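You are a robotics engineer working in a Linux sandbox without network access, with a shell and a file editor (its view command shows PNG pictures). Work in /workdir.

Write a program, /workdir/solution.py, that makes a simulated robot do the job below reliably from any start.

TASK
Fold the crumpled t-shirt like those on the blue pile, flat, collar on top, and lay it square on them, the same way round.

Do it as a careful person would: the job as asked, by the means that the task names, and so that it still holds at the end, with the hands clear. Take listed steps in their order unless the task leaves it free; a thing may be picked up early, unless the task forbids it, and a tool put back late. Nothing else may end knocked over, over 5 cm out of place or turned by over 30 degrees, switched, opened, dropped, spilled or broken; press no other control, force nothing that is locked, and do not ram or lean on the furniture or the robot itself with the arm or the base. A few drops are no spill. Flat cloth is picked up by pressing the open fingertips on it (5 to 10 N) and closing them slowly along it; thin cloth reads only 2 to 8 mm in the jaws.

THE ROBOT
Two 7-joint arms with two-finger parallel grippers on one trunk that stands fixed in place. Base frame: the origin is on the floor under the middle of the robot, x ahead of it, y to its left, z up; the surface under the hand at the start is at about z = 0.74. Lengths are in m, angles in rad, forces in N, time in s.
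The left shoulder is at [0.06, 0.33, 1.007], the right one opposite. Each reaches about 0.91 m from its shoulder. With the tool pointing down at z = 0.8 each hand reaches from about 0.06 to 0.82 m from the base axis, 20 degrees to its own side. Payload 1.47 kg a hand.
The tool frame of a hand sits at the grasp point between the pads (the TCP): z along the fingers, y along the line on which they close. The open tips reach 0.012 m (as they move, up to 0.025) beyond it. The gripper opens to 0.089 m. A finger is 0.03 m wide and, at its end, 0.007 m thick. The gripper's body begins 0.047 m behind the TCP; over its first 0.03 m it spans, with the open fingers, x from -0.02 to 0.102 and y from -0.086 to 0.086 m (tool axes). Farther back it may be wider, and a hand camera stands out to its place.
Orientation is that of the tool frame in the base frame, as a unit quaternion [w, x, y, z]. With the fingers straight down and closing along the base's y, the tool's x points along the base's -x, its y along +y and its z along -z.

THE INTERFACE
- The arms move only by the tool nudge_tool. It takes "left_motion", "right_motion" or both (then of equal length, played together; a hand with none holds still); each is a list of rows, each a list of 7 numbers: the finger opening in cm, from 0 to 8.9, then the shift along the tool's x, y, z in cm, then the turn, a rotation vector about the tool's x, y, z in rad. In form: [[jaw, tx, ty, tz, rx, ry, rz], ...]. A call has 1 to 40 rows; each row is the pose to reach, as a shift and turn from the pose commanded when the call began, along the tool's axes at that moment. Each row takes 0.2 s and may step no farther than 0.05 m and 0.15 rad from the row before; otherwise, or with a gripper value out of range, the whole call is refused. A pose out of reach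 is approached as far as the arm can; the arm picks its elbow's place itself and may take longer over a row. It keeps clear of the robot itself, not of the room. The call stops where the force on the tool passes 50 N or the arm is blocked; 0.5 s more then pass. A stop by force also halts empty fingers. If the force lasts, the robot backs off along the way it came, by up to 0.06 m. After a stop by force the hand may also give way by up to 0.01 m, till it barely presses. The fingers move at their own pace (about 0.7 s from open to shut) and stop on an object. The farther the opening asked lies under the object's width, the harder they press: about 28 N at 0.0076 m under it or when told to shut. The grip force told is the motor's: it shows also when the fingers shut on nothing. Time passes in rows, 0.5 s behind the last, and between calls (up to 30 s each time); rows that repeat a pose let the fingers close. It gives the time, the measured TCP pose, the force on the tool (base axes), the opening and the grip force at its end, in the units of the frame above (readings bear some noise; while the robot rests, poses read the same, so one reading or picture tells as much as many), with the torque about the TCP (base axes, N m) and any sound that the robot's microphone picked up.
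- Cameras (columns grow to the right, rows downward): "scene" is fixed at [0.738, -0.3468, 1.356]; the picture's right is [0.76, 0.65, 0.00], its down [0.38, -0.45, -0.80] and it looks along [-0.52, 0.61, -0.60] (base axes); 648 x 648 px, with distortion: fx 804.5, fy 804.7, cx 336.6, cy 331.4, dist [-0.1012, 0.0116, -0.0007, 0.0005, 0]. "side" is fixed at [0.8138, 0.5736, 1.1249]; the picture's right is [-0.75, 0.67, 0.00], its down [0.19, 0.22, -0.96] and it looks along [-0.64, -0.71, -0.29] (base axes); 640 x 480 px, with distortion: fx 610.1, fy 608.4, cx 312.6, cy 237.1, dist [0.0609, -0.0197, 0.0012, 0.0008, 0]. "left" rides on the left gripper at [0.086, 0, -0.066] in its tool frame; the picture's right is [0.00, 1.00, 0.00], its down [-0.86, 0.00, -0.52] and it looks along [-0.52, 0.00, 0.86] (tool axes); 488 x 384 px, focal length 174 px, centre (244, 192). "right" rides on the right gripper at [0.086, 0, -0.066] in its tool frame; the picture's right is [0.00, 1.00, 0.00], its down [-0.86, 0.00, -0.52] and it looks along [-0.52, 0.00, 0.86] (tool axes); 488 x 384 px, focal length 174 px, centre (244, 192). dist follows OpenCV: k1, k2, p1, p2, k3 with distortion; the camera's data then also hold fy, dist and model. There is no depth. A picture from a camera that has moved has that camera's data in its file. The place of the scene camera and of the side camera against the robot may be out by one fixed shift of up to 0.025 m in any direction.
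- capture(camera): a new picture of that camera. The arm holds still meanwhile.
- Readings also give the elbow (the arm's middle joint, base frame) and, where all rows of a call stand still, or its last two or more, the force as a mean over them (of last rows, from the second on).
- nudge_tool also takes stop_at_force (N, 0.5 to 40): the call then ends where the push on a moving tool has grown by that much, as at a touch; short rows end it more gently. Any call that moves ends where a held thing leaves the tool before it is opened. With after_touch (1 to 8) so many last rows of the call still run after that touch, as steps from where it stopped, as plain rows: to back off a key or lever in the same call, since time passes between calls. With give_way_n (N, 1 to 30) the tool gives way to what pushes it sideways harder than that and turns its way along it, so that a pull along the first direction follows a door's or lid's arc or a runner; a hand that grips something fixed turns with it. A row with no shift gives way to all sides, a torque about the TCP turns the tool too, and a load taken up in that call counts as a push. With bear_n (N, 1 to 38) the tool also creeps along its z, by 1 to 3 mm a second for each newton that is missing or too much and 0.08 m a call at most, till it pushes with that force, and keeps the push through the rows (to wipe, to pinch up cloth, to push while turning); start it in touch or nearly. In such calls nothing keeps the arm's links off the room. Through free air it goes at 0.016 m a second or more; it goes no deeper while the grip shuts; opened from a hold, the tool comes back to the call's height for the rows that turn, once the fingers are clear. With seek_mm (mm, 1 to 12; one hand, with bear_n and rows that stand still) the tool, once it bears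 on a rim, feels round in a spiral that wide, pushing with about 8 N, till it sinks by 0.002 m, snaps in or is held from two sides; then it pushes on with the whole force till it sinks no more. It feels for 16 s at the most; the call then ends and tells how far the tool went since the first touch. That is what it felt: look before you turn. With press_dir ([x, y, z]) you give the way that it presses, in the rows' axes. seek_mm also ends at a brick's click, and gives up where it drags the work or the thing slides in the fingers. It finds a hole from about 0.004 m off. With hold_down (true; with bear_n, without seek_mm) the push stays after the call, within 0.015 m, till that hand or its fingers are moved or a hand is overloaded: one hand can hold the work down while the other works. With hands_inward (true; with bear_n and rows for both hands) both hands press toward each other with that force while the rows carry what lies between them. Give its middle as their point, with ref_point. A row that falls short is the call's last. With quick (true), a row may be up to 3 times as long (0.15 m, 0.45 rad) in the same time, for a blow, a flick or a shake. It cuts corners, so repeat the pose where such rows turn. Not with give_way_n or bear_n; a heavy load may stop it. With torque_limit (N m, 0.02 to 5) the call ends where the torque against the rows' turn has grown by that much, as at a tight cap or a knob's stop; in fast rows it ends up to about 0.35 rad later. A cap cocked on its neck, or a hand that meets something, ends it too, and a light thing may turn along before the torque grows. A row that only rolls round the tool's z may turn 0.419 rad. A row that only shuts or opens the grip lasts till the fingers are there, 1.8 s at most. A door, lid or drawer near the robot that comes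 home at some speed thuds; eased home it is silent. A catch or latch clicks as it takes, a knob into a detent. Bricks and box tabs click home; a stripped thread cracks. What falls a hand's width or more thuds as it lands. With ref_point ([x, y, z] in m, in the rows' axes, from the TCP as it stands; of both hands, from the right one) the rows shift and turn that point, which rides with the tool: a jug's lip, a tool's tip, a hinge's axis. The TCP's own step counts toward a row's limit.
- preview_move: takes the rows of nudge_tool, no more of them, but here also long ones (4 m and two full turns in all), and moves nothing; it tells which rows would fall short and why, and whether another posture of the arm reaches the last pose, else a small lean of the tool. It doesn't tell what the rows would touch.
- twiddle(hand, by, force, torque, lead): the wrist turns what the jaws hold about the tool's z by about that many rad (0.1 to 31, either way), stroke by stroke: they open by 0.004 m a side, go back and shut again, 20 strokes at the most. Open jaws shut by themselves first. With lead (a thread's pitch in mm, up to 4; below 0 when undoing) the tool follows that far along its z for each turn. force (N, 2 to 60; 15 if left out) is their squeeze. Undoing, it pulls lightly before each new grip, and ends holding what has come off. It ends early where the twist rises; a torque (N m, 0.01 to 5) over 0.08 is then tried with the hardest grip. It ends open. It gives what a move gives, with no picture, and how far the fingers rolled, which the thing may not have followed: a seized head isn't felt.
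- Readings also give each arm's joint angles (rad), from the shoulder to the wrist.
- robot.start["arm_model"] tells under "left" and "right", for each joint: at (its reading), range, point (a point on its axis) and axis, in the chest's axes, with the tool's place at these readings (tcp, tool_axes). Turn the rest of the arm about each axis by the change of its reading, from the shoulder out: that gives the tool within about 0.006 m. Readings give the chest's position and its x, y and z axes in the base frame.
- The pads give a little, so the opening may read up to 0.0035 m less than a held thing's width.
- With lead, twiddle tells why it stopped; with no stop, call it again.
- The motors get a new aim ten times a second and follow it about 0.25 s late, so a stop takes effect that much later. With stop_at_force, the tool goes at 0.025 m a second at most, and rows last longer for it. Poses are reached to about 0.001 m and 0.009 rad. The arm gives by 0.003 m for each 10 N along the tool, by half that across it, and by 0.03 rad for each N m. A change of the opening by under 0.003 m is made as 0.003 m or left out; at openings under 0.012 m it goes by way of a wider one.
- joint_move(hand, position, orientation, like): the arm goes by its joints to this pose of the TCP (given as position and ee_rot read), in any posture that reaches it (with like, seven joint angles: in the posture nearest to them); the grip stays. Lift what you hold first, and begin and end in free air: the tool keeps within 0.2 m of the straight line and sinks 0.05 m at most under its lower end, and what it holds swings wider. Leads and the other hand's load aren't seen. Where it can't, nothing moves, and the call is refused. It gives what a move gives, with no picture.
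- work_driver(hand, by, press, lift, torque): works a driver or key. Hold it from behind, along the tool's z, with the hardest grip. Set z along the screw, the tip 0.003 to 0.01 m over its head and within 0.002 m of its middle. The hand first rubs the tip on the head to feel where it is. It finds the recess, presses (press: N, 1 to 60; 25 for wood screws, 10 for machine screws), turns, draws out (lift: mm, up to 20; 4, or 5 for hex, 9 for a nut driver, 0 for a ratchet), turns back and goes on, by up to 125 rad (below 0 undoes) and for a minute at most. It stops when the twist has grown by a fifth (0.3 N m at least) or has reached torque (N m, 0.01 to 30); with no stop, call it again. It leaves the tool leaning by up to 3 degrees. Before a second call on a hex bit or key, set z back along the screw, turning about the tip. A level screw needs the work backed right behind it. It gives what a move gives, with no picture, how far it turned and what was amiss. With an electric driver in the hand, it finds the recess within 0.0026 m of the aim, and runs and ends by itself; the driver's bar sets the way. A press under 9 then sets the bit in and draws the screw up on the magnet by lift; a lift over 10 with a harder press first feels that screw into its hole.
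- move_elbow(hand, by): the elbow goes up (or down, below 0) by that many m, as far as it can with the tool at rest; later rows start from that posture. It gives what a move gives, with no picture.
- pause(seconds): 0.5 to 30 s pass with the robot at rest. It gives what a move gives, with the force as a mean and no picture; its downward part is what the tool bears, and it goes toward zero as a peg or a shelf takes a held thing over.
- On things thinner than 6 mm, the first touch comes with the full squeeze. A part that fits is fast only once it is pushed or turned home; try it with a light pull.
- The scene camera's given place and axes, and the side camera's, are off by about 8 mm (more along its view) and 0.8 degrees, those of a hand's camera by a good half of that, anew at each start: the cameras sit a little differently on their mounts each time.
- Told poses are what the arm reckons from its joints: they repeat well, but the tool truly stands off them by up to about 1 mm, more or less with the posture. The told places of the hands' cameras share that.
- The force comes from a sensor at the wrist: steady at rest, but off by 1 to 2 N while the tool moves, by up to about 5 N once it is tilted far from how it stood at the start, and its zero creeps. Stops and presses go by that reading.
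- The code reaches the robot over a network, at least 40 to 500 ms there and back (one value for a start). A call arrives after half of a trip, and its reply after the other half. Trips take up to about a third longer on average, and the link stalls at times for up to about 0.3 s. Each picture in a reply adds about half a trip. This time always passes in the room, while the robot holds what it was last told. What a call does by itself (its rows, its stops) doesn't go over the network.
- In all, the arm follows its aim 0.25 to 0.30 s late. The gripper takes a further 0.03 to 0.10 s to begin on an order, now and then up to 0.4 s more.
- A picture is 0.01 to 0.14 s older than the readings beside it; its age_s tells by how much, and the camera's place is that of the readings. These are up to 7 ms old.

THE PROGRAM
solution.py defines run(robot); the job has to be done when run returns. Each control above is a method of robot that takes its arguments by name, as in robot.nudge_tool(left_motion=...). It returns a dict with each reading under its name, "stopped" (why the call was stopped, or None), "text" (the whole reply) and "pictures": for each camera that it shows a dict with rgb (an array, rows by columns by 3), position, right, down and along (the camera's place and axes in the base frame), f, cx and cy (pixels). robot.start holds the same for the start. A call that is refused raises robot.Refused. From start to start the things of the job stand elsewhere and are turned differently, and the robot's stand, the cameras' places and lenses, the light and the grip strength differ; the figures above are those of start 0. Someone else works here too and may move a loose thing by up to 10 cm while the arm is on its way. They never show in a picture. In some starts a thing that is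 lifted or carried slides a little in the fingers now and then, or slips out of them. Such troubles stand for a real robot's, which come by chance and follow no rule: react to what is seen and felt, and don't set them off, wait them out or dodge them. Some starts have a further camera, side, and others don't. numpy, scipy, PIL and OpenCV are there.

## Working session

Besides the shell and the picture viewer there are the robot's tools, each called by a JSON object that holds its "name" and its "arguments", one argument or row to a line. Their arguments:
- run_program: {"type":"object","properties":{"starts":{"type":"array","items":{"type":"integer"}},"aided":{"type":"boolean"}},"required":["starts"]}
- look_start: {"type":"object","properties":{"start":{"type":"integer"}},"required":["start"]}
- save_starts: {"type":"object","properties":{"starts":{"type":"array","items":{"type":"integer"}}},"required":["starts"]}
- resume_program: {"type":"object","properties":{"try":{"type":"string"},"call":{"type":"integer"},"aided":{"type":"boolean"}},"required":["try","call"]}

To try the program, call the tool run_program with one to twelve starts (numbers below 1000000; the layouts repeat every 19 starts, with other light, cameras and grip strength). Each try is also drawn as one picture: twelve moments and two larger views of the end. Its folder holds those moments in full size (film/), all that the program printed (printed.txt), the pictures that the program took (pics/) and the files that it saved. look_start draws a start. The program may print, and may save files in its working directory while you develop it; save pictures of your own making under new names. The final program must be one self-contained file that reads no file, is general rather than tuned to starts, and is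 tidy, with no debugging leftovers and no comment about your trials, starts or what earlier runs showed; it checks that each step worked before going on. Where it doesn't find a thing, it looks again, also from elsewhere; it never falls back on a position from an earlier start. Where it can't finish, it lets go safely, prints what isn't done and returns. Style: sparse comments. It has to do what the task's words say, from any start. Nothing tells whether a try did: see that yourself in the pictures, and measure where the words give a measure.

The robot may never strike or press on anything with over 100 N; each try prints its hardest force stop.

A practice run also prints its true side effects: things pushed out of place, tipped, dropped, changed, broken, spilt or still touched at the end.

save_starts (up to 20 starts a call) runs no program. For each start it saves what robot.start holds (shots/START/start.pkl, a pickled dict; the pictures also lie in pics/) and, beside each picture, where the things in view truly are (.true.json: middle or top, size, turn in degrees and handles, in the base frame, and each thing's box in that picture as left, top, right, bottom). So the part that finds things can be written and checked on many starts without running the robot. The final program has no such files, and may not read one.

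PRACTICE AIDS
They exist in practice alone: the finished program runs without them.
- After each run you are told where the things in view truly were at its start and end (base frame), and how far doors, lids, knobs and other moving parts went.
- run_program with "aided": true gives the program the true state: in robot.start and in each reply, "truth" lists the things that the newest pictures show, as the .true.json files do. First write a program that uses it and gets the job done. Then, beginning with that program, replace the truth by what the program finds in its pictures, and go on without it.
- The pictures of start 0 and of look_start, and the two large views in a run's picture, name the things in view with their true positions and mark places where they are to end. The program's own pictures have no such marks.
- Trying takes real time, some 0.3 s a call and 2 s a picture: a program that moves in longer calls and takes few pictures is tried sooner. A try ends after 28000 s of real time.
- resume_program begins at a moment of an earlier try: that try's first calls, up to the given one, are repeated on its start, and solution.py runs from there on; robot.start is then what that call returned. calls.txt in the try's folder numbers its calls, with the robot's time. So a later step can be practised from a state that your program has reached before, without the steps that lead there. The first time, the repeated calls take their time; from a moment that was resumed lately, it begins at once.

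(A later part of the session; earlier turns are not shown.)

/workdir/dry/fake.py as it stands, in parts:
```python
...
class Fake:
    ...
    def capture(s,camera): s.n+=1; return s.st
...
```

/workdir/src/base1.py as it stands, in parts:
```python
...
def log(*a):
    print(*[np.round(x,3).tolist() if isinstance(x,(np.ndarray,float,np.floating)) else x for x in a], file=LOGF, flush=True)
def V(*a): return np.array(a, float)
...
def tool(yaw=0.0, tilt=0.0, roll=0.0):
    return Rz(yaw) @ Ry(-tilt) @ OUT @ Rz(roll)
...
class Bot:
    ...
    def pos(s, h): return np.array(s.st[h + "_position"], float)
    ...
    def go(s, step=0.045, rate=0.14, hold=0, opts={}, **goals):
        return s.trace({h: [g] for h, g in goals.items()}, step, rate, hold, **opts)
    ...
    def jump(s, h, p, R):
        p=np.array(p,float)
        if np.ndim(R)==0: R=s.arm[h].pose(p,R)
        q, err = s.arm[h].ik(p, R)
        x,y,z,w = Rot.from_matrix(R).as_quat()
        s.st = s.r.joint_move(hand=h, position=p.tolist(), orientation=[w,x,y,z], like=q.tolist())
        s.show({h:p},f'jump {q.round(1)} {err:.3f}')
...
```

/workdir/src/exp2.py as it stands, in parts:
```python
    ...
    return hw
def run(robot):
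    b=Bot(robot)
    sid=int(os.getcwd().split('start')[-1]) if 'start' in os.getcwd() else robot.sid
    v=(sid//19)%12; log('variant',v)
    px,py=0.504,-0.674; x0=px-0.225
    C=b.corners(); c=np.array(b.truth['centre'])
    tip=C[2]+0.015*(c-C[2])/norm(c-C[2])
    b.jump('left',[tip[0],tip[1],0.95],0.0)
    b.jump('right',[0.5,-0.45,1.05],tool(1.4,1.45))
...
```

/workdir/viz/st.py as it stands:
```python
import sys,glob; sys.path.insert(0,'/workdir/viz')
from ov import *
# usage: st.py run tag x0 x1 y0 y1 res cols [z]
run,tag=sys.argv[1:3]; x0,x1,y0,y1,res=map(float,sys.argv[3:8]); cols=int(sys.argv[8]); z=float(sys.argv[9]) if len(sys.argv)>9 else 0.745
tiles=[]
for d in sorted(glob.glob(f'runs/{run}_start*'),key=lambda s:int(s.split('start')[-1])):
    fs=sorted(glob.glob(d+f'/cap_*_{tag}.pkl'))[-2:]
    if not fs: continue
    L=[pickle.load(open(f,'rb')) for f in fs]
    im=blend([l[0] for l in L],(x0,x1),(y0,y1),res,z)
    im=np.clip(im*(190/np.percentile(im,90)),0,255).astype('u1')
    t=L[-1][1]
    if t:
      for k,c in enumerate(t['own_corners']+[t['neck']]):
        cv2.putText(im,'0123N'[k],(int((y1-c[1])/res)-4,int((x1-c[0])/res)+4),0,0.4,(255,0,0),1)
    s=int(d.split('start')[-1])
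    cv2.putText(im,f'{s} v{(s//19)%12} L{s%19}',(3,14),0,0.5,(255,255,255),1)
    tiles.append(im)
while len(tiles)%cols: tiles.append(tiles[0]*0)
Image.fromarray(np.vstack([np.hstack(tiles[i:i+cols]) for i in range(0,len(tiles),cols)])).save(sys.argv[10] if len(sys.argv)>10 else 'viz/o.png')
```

View /workdir/viz/a.png

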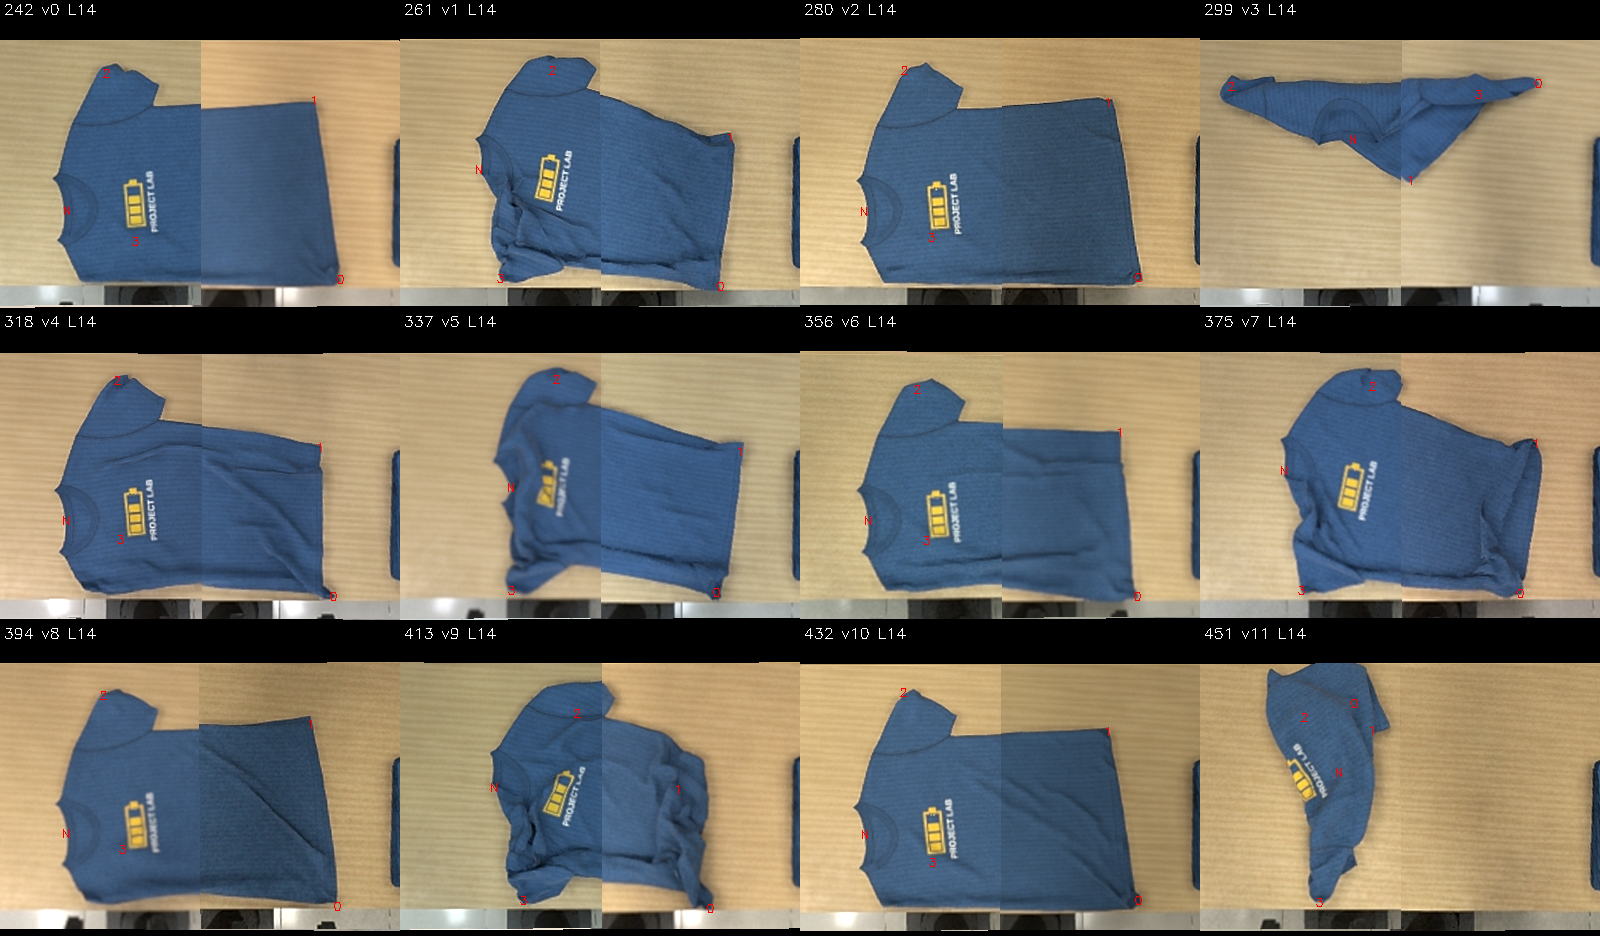

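View /workdir/viz/b.png

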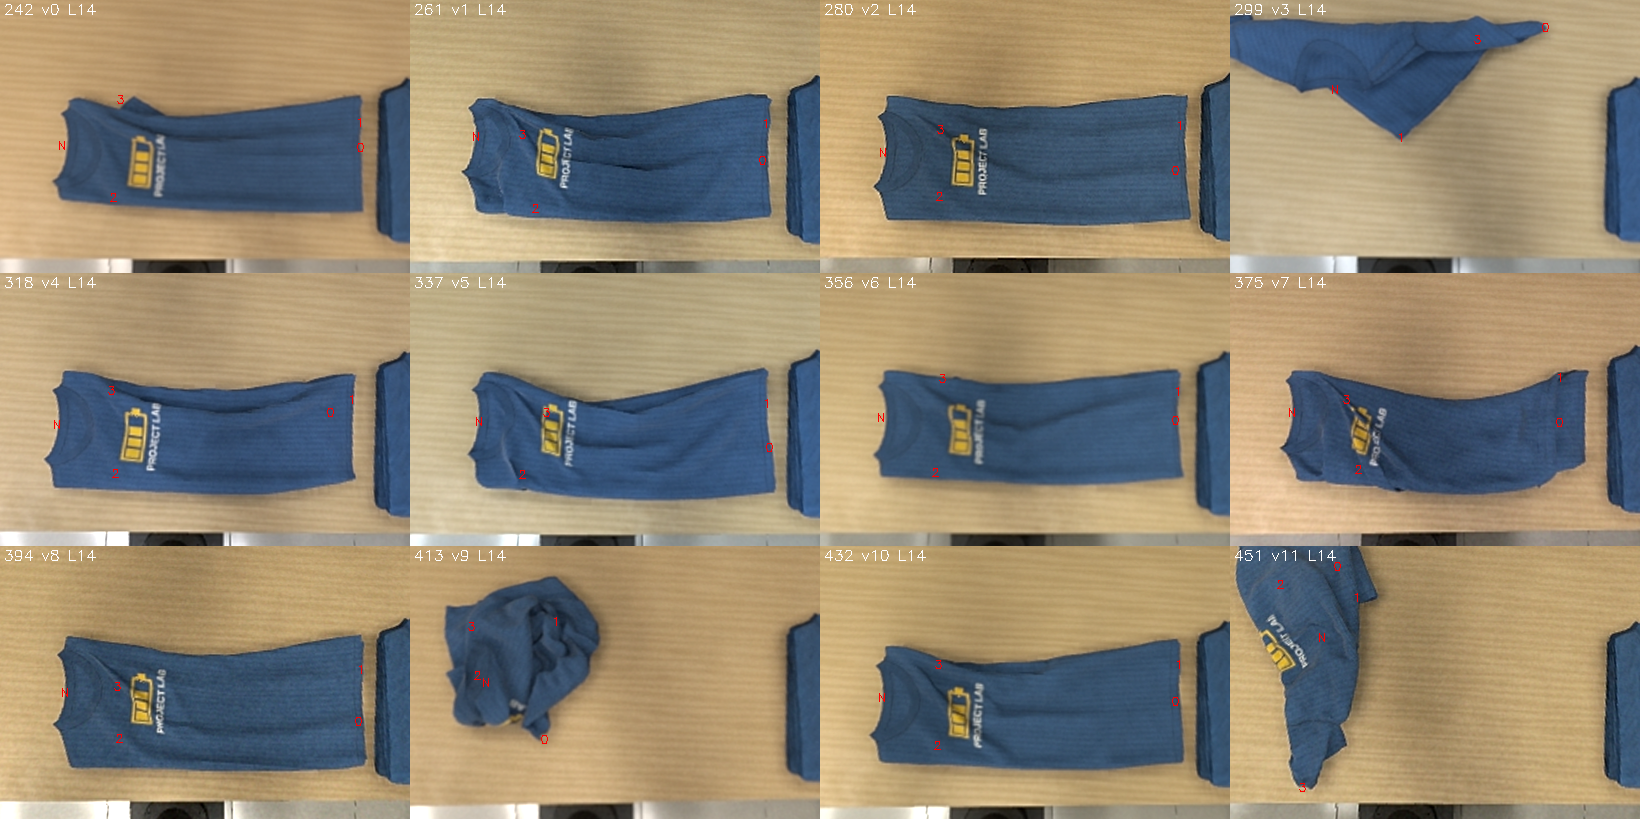

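```bash
cd /workdir; python3 viz/st.py 008 pack 0.22 0.82 -0.62 0.0 0.0016 4 0.752 viz/a.png; python3 viz/st.py 008 end 0.2 0.85 -0.95 -0.25 0.0018 4 0.785 viz/b.png; ls runs/008_start242; grep -h -A3 'bear_n' runs/008_start{242,280,318}/log.txt | grep jaw | cut -c1-110
```

```text
calls.txt
cap_009_right_hangS.pkl
cap_011_right_near.pkl
cap_019_left_diag.pkl
cap_020_right_diag.pkl
cap_025_left_side.pkl
cap_030_left_flat.pkl
cap_031_right_flat.pkl
cap_036_left_ridge.pkl
cap_041_right_strip.pkl
cap_046_left_hang2.pkl
cap_051_right_pack.pkl
cap_056_left_hang1.pkl
cap_057_right_hang1.pkl
cap_062_right_end.pkl
film
film.png
log.txt
pics
printed.txt
solution.py
     left [0.495, -0.151, 0.767] err=0.006 F [-0.7, -0.1, 6.5] jaw 0.004 18.6 [0.8, 0.8, -0.0, 1.4, 0.0, 0.9, 
     left [0.412, 0.055, 0.767] err=0.004 F [-0.1, 0.8, 6.2] jaw 0.004 21.6 [1.8, 0.7, -1.2, 2.3, 1.0, 0.8, -0
     right [0.814, -0.376, 0.77] err=0.008 F [-0.1, -0.5, 7.1] jaw 0.004 4.9 [-0.2, 1.1, 0.0, 1.0, 0.7, 0.8, -
     left [0.597, 0.27, 0.767] err=0.004 F [-1.6, 0.4, 6.7] jaw 0.004 18.0 [0.7, 0.6, -0.6, 1.9, 0.5, 0.7, -1.
     right [0.667, -0.327, 0.767] err=0.004 F [-0.1, -0.2, 5.1] jaw 0.004 21.9 [-0.1, 0.7, 0.1, 1.6, -0.1, 0.8
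     left [0.409, -0.203, 0.769] err=0.006 F [-0.7, 0.1, 6.1] jaw 0.003 5.0 [1.0, 0.8, 0.0, 1.5, -0.0, 0.9, 1.
     right [0.604, -0.198, 0.769] err=0.006 F [-0.1, 0.6, 6.0] jaw 0.006 11.0 [-0.0, 0.6, 0.3, 1.9, -0.2, 0.7,
     right [0.328, -0.275, 0.769] err=0.008 F [0.5, -0.5, 5.1] jaw 0.003 21.6 [-0.2, -0.2, 0.5, 2.9, 0.2, 0.4,
     left [0.494, -0.15, 0.767] err=0.004 F [0.1, -0.9, 5.3] jaw 0.004 8.4 [0.8, 0.8, -0.0, 1.4, 0.0, 0.9, 0.8
     left [0.405, 0.051, 0.767] err=0.003 F [0.6, -0.4, 5.6] jaw 0.007 3.1 [1.9, 0.7, -1.2, 2.3, 1.0, 0.8, -0.
     right [0.806, -0.38, 0.771] err=0.007 F [0.4, -0.6, 6.5] jaw 0.003 6.8 [-0.2, 1.1, 0.1, 1.0, 0.5, 0.8, -1
     left [0.598, 0.277, 0.767] err=0.004 F [-1.2, 0.0, 6.5] jaw 0.004 27.0 [0.7, 0.6, -0.6, 1.9, 0.6, 0.7, -1
     right [0.669, -0.319, 0.768] err=0.004 F [0.6, 0.4, 5.0] jaw 0.005 7.6 [-0.2, 0.7, 0.2, 1.6, -0.2, 0.8, -
     right [0.497, -0.199, 0.768] err=0.008 F [-0.7, 0.1, 6.1] jaw 0.003 7.0 [-0.2, 0.3, 0.4, 2.3, -0.3, 0.5, 
     left [0.494, -0.149, 0.767] err=0.003 F [-0.7, -0.4, 6.4] jaw 0.004 27.6 [0.8, 0.8, 0.0, 1.4, 0.0, 0.9, 0
     left [0.397, 0.058, 0.767] err=0.004 F [0.2, 0.6, 6.0] jaw 0.004 19.6 [1.9, 0.7, -1.2, 2.3, 1.0, 0.8, -0.
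     right [0.78, -0.371, 0.771] err=0.002 F [0.5, 1.0, 6.0] jaw 0.003 27.7 [-0.0, 1.0, 0.0, 1.1, -0.2, 0.9, -
     left [0.606, 0.26, 0.768] err=0.003 F [-1.3, 0.1, 5.8] jaw 0.004 27.9 [0.7, 0.7, -0.6, 1.9, 0.5, 0.8, -1.
     right [0.623, -0.34, 0.768] err=0.003 F [-1.2, 0.4, 6.3] jaw 0.004 9.2 [-0.3, 0.6, 0.4, 1.8, -0.3, 0.7, -
     left [0.396, 0.134, 0.77] err=0.004 F [-0.2, -0.3, 5.9] jaw 0.004 27.9 [0.8, 0.1, -0.3, 2.6, 0.1, 0.4, 0.
     right [0.596, 0.133, 0.769] err=0.005 F [-0.7, -0.8, 5.8] jaw 0.004 11.4 [0.4, 1.2, 0.7, 1.0, -0.8, 1.1, 
     right [0.486, -0.43, 0.769] err=0.009 F [-0.1, 0.5, 7.1] jaw 0.004 28.4 [-0.7, 0.3, 0.5, 2.4, -0.3, 0.5, 
```

View /workdir/viz/a.png

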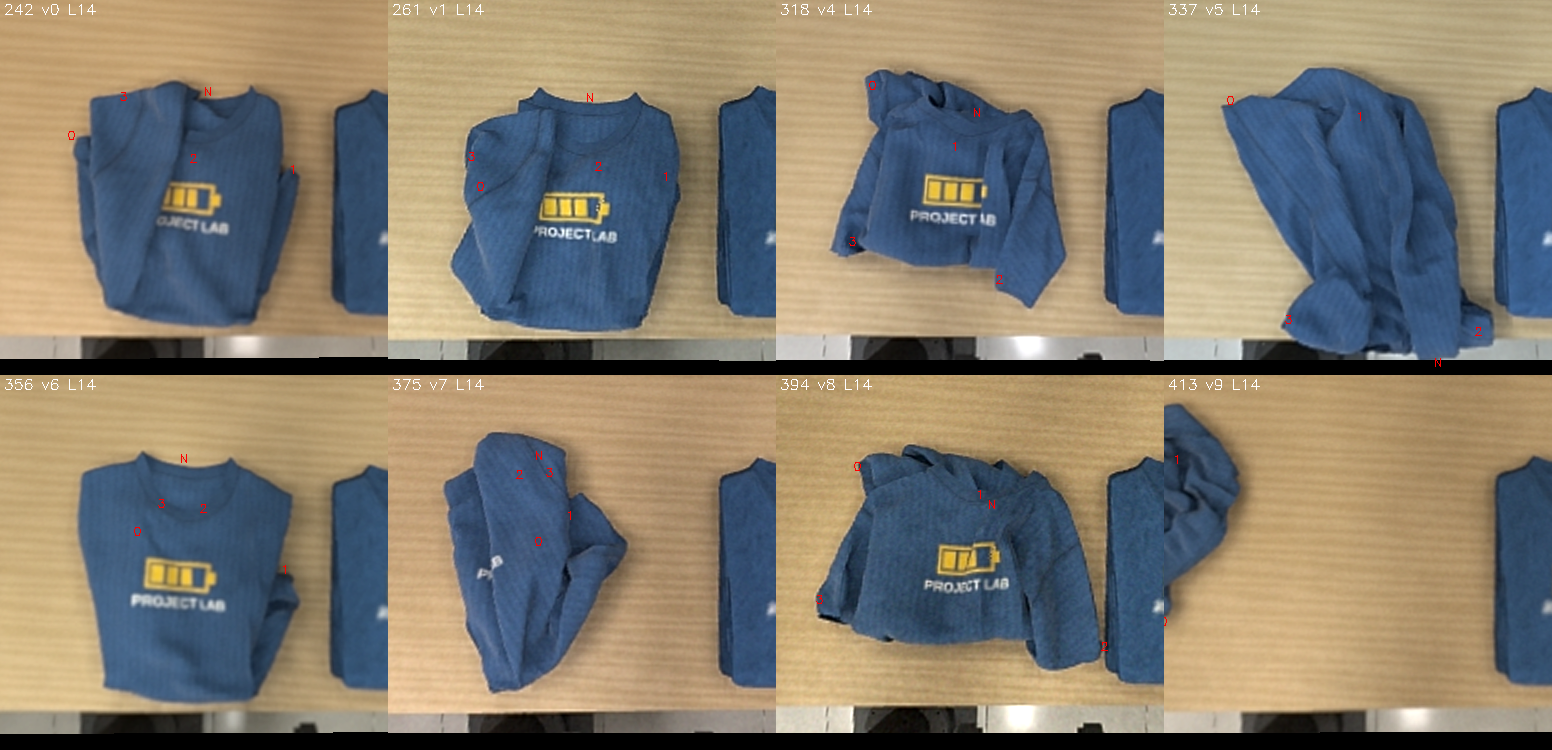

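View /workdir/viz/b.png

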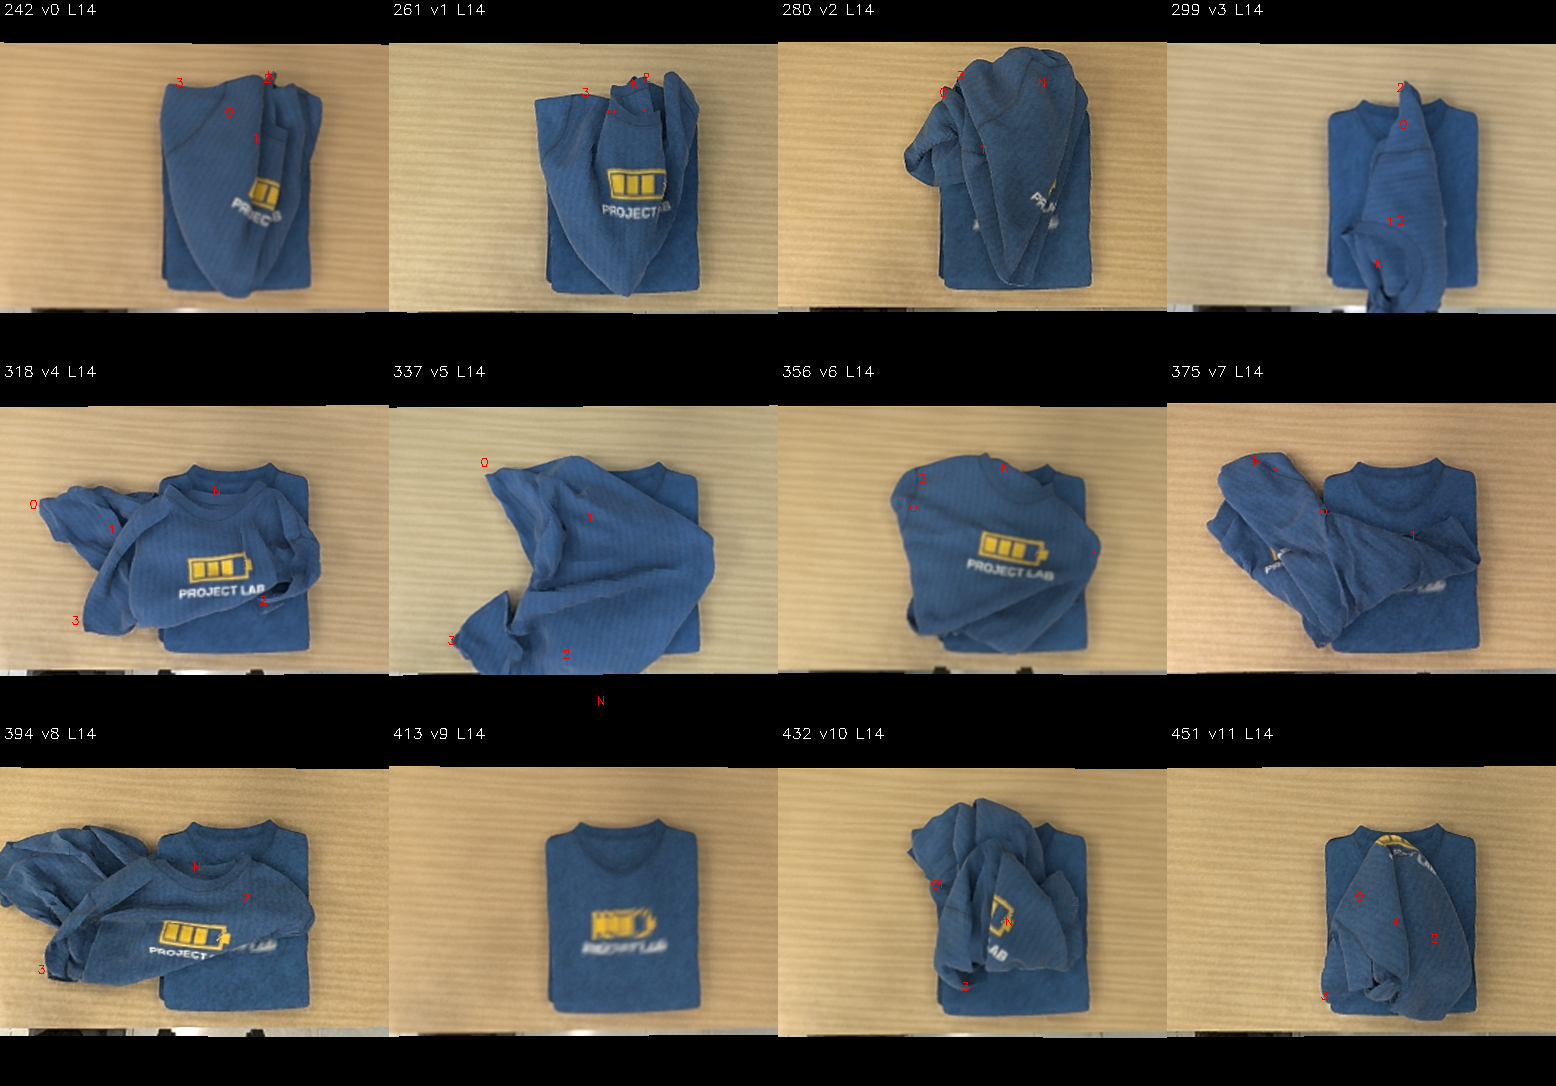

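```bash
cd /workdir; python3 - <<'E'
s=open('src/exp2.py').read()
s=s[:s.index('def run(robot)')]
open('src/lib2.py','w').write(s)
E
cat > src/exp3.py <<'E'
def run(robot):
    b=Bot(robot)
    px,py=0.504,-0.674
    def piles(r): log('   pile',[(t['centre'],t['yaw'],t['tilt']) for t in r.get('truth') or [] if 'folded' in t['name']])
    R=tool(-np.pi/2)
    b.jump('right',[px,py-0.19,0.90],R)
    b.go(right=([px+0.008,py-0.185,0.757],R,8.9),step=0.03)
    for k in range(3):
        b.go(right=(b.pos('right')+V(0,0.035,0),),step=0.02,opts=dict(stop_at_force=12))
        if b.st['stopped']: break
    b.go(right=(b.pos('right')+V(0,-0.02,0),))
    b.go(right=(V(px-0.1,py,1.1),tool(0,0.3)))
    piles(robot.capture(camera='right'))
E
cat src/base1.py src/lib2.py src/exp3.py > solution.py; grep -h -A1 'capture right \(strip\|pack\)' runs/008_start{280,356,242}/log.txt | cut -c1-200
```

```text
#41 capture right strip
     truth [[0.475, -0.483, 0.742], [0.574, -0.494, 0.742], [0.418, 0.038, 0.757], [0.565, 0.036, 0.741]] [0.515, 0.163, 0.742] 0.51 0.766
--
#41 capture right strip
     truth [[0.525, -0.482, 0.742], [0.589, -0.489, 0.747], [0.412, 0.046, 0.751], [0.618, 0.031, 0.741]] [0.531, 0.166, 0.742] 0.45 0.774
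--
#51 capture right pack
     truth [[0.569, -0.22, 0.742], [0.508, -0.457, 0.748], [0.606, -0.325, 0.741], [0.615, -0.259, 0.747]] [0.687, -0.293, 0.742] 0.35 0.788
--
#41 capture right strip
     truth [[0.526, -0.493, 0.742], [0.58, -0.494, 0.741], [0.416, 0.051, 0.755], [0.631, 0.035, 0.741]] [0.529, 0.164, 0.742] 0.44 0.775
--
#51 capture right pack
     truth [[0.603, -0.115, 0.755], [0.549, -0.47, 0.759], [0.567, -0.31, 0.741], [0.666, -0.198, 0.741]] [0.673, -0.332, 0.743] 0.34 0.798
```

{"name": "run_program", "arguments": {
  "starts": [242],
  "aided": true
}}

```text
start 242: the program ran to its end; ended at 17 s after 8 calls; force stops 0; side effects: shirt pile was pushed out of place; picture: runs/009_start242/film.png
truly, at the start (base frame, m): blue t-shirt middle [0.516, -0.257, 0.787], its own corners (two of the hem, then the upper outer ends) [[0.589, -0.3, 0.741], [0.572, -0.252, 0.741], [0.491, -0.134, 0.741], [0.591, -0.189, 0.741]], the middle of its top edge [0.536, -0.25, 0.838], 12% lying open; folded blue t-shirt middle [0.504, -0.674, 0.769], turned -89.0 degrees; folded blue t-shirt middle [0.521, -0.669, 0.749], turned -91.0 degrees
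truly, at the end (base frame, m): blue t-shirt middle [0.516, -0.257, 0.787], its own corners (two of the hem, then the upper outer ends) [[0.589, -0.3, 0.741], [0.572, -0.252, 0.741], [0.491, -0.134, 0.741], [0.591, -0.189, 0.741]], the middle of its top edge [0.536, -0.25, 0.838], 12% lying open; folded blue t-shirt middle [0.503, -0.596, 0.769], turned -88.0 degrees; folded blue t-shirt middle [0.517, -0.596, 0.749], turned -90.0 degrees
```

```bash
cd /workdir; cat runs/009*/log.txt | grep -v truth | cut -c1-220
```

```text
#1 t=3.0 real=3 jump [-0.9  0.9 -0.   0.8  0.   1.4  0.7] 0.000 
     right [0.504, -0.864, 0.9] err=0.000 F [0.0, -0.3, 0.4] jaw 0.089 0.0 [-0.9, 0.9, -0.0, 0.8, 0.0, 1.4, 0.7]
#2 t=5.1 real=5 nudge5 {} 
     right [0.512, -0.86, 0.757] err=0.001 F [0.3, 0.2, -0.2] jaw 0.089 0.1 [-0.8, 1.1, -0.0, 1.0, 0.0, 1.1, 0.7]
#3 t=7.3 real=9 nudge2 {'stop_at_force': 12} 
     right [0.512, -0.825, 0.758] err=0.001 F [0.0, -1.5, 1.0] jaw 0.089 0.4 [-0.8, 0.9, -0.0, 1.2, 0.0, 1.0, 0.7]
#4 t=9.6 real=12 nudge2 {'stop_at_force': 12} 
     right [0.512, -0.79, 0.757] err=0.000 F [0.2, -2.1, 1.5] jaw 0.089 0.4 [-0.8, 0.8, -0.0, 1.4, 0.0, 0.9, 0.8]
#5 t=11.9 real=16 nudge2 {'stop_at_force': 12} 
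     right [0.512, -0.754, 0.757] err=0.001 F [0.3, -1.4, 0.9] jaw 0.089 0.5 [-0.7, 0.8, -0.0, 1.6, 0.0, 0.8, 0.8]
#6 t=13.1 real=18 nudge1 {} 
     right [0.512, -0.774, 0.756] err=0.001 F [-0.2, 0.3, -0.2] jaw 0.089 0.2 [-0.7, 0.8, -0.0, 1.5, 0.0, 0.8, 0.8]
#7 t=16.4 real=20 nudge12 {} 
     right [0.406, -0.672, 1.1] err=0.003 F [0.1, 0.3, -0.5] jaw 0.089 0.1 [-1.0, -0.1, 0.1, 1.9, 0.3, 1.2, -1.0]
   pile [([0.503, -0.596, 0.769], -88.0, 0), ([0.517, -0.596, 0.749], -90.0, 0)]
```

```bash
cd /workdir; ls runs/008_start242/film runs/008_start242/pics | tr '\n' ' '; python3 - <<'E'
import pickle,glob,cv2,numpy as np
ims=[]
for s,tag in ((242,'ridge'),(280,'ridge'),(242,'hang2'),(261,'hang2'),(356,'hang2'),(318,'hang2'),(242,'side'),(280,'hang1')):
    f=sorted(glob.glob(f'runs/008_start{s}/cap_*{tag}.pkl'))[0]
    p,t,st=pickle.load(open(f,'rb')); im=p['rgb'][...,::-1].copy()
    im=np.clip(im*1.3,0,255).astype('u1')
    cv2.putText(im,f'{s} {tag}',(3,14),0,0.5,(0,0,255),1); ims.append(cv2.resize(im,(400,315)))
    print(s,tag,t['own_corners'],t['neck'],st['left_position'],st['right_position'])
cv2.imwrite('viz/o.png',np.vstack([np.hstack(ims[:4]),np.hstack(ims[4:])]))
E
```

```text
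runs/008_start242/film: 00_0s.png 01_23s.png 02_37s.png 03_52s.png 04_67s.png 05_78s.png 06_84s.png 07_102s.png 08_116s.png 09_133s.png 10_152s.png 11_167s.png  runs/008_start242/pics: 000_left.json 000_left.png 000_right.json 000_right.png 000_scene.json 000_scene.png 000_side.json 000_side.png 012_right.json 012_right.png 014_right.json 014_right.png 025_left.json 025_left.png 026_right.json 026_right.png 033_left.json 033_left.png 041_left.json 041_left.png 042_right.json 042_right.png 048_left.json 048_left.png 055_right.json 055_right.png 062_left.json 062_left.png 068_right.json 068_right.png 075_left.json 075_left.png 076_right.json 076_right.png 082_right.json 082_right.png 242 ridge [[0.713, -0.495, 0.886], [0.728, -0.5, 1.212], [0.738, 0.047, 1.04], [0.714, 0.043, 0.802]] [0.71, 0.152, 1.16] [0.6919, 0.1305, 1.2858] [0.6883, -0.4709, 1.2863]
280 ridge [[0.702, -0.5, 0.893], [0.729, -0.494, 1.213], [0.734, 0.046, 1.039], [0.685, 0.039, 0.797]] [0.709, 0.152, 1.153] [0.6898, 0.1288, 1.2853] [0.6916, -0.4667, 1.2872]
242 hang2 [[0.66, -0.065, 0.817], [0.679, -0.329, 0.848], [0.666, -0.208, 0.833], [0.659, -0.131, 0.782]] [0.672, -0.232, 0.758] [0.6594, -0.1029, 1.1548] [0.6579, -0.2982, 1.1564]
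261 hang2 [[0.638, -0.055, 0.836], [0.662, -0.339, 0.835], [0.656, -0.197, 0.856], [0.662, -0.079, 0.826]] [0.677, -0.216, 0.782] [0.6591, -0.0927, 1.1546] [0.6591, -0.3094, 1.1559]
356 hang2 [[0.647, -0.142, 0.838], [0.655, -0.349, 0.851], [0.685, -0.196, 0.827], [0.662, -0.184, 0.82]] [0.684, -0.173, 0.762] [0.6587, -0.1063, 1.1547] [0.6561, -0.299, 1.1556]
318 hang2 [[0.689, -0.135, 0.778], [0.588, -0.283, 0.766], [0.61, -0.292, 1.129], [0.678, -0.11, 1.169]] [0.656, -0.215, 1.392] [0.6189, -0.0994, 1.416] [0.6141, -0.2994, 1.4169]
242 side [[0.738, -0.395, 1.32], [0.757, -0.331, 0.862], [0.745, 0.189, 0.798], [0.721, 0.113, 1.181]] [0.757, 0.272, 1.156] [0.7218, 0.2131, 1.3363] [0.7218, -0.3737, 1.3325]
280 hang1 [[0.599, -0.459, 0.821], [0.499, -0.53, 0.864], [0.635, -0.609, 0.802], [0.661, -0.512, 0.774]] [0.632, -0.592, 0.781] [0.3534, 0.3992, 1.151] [0.6168, -0.5756, 1.2163]
```

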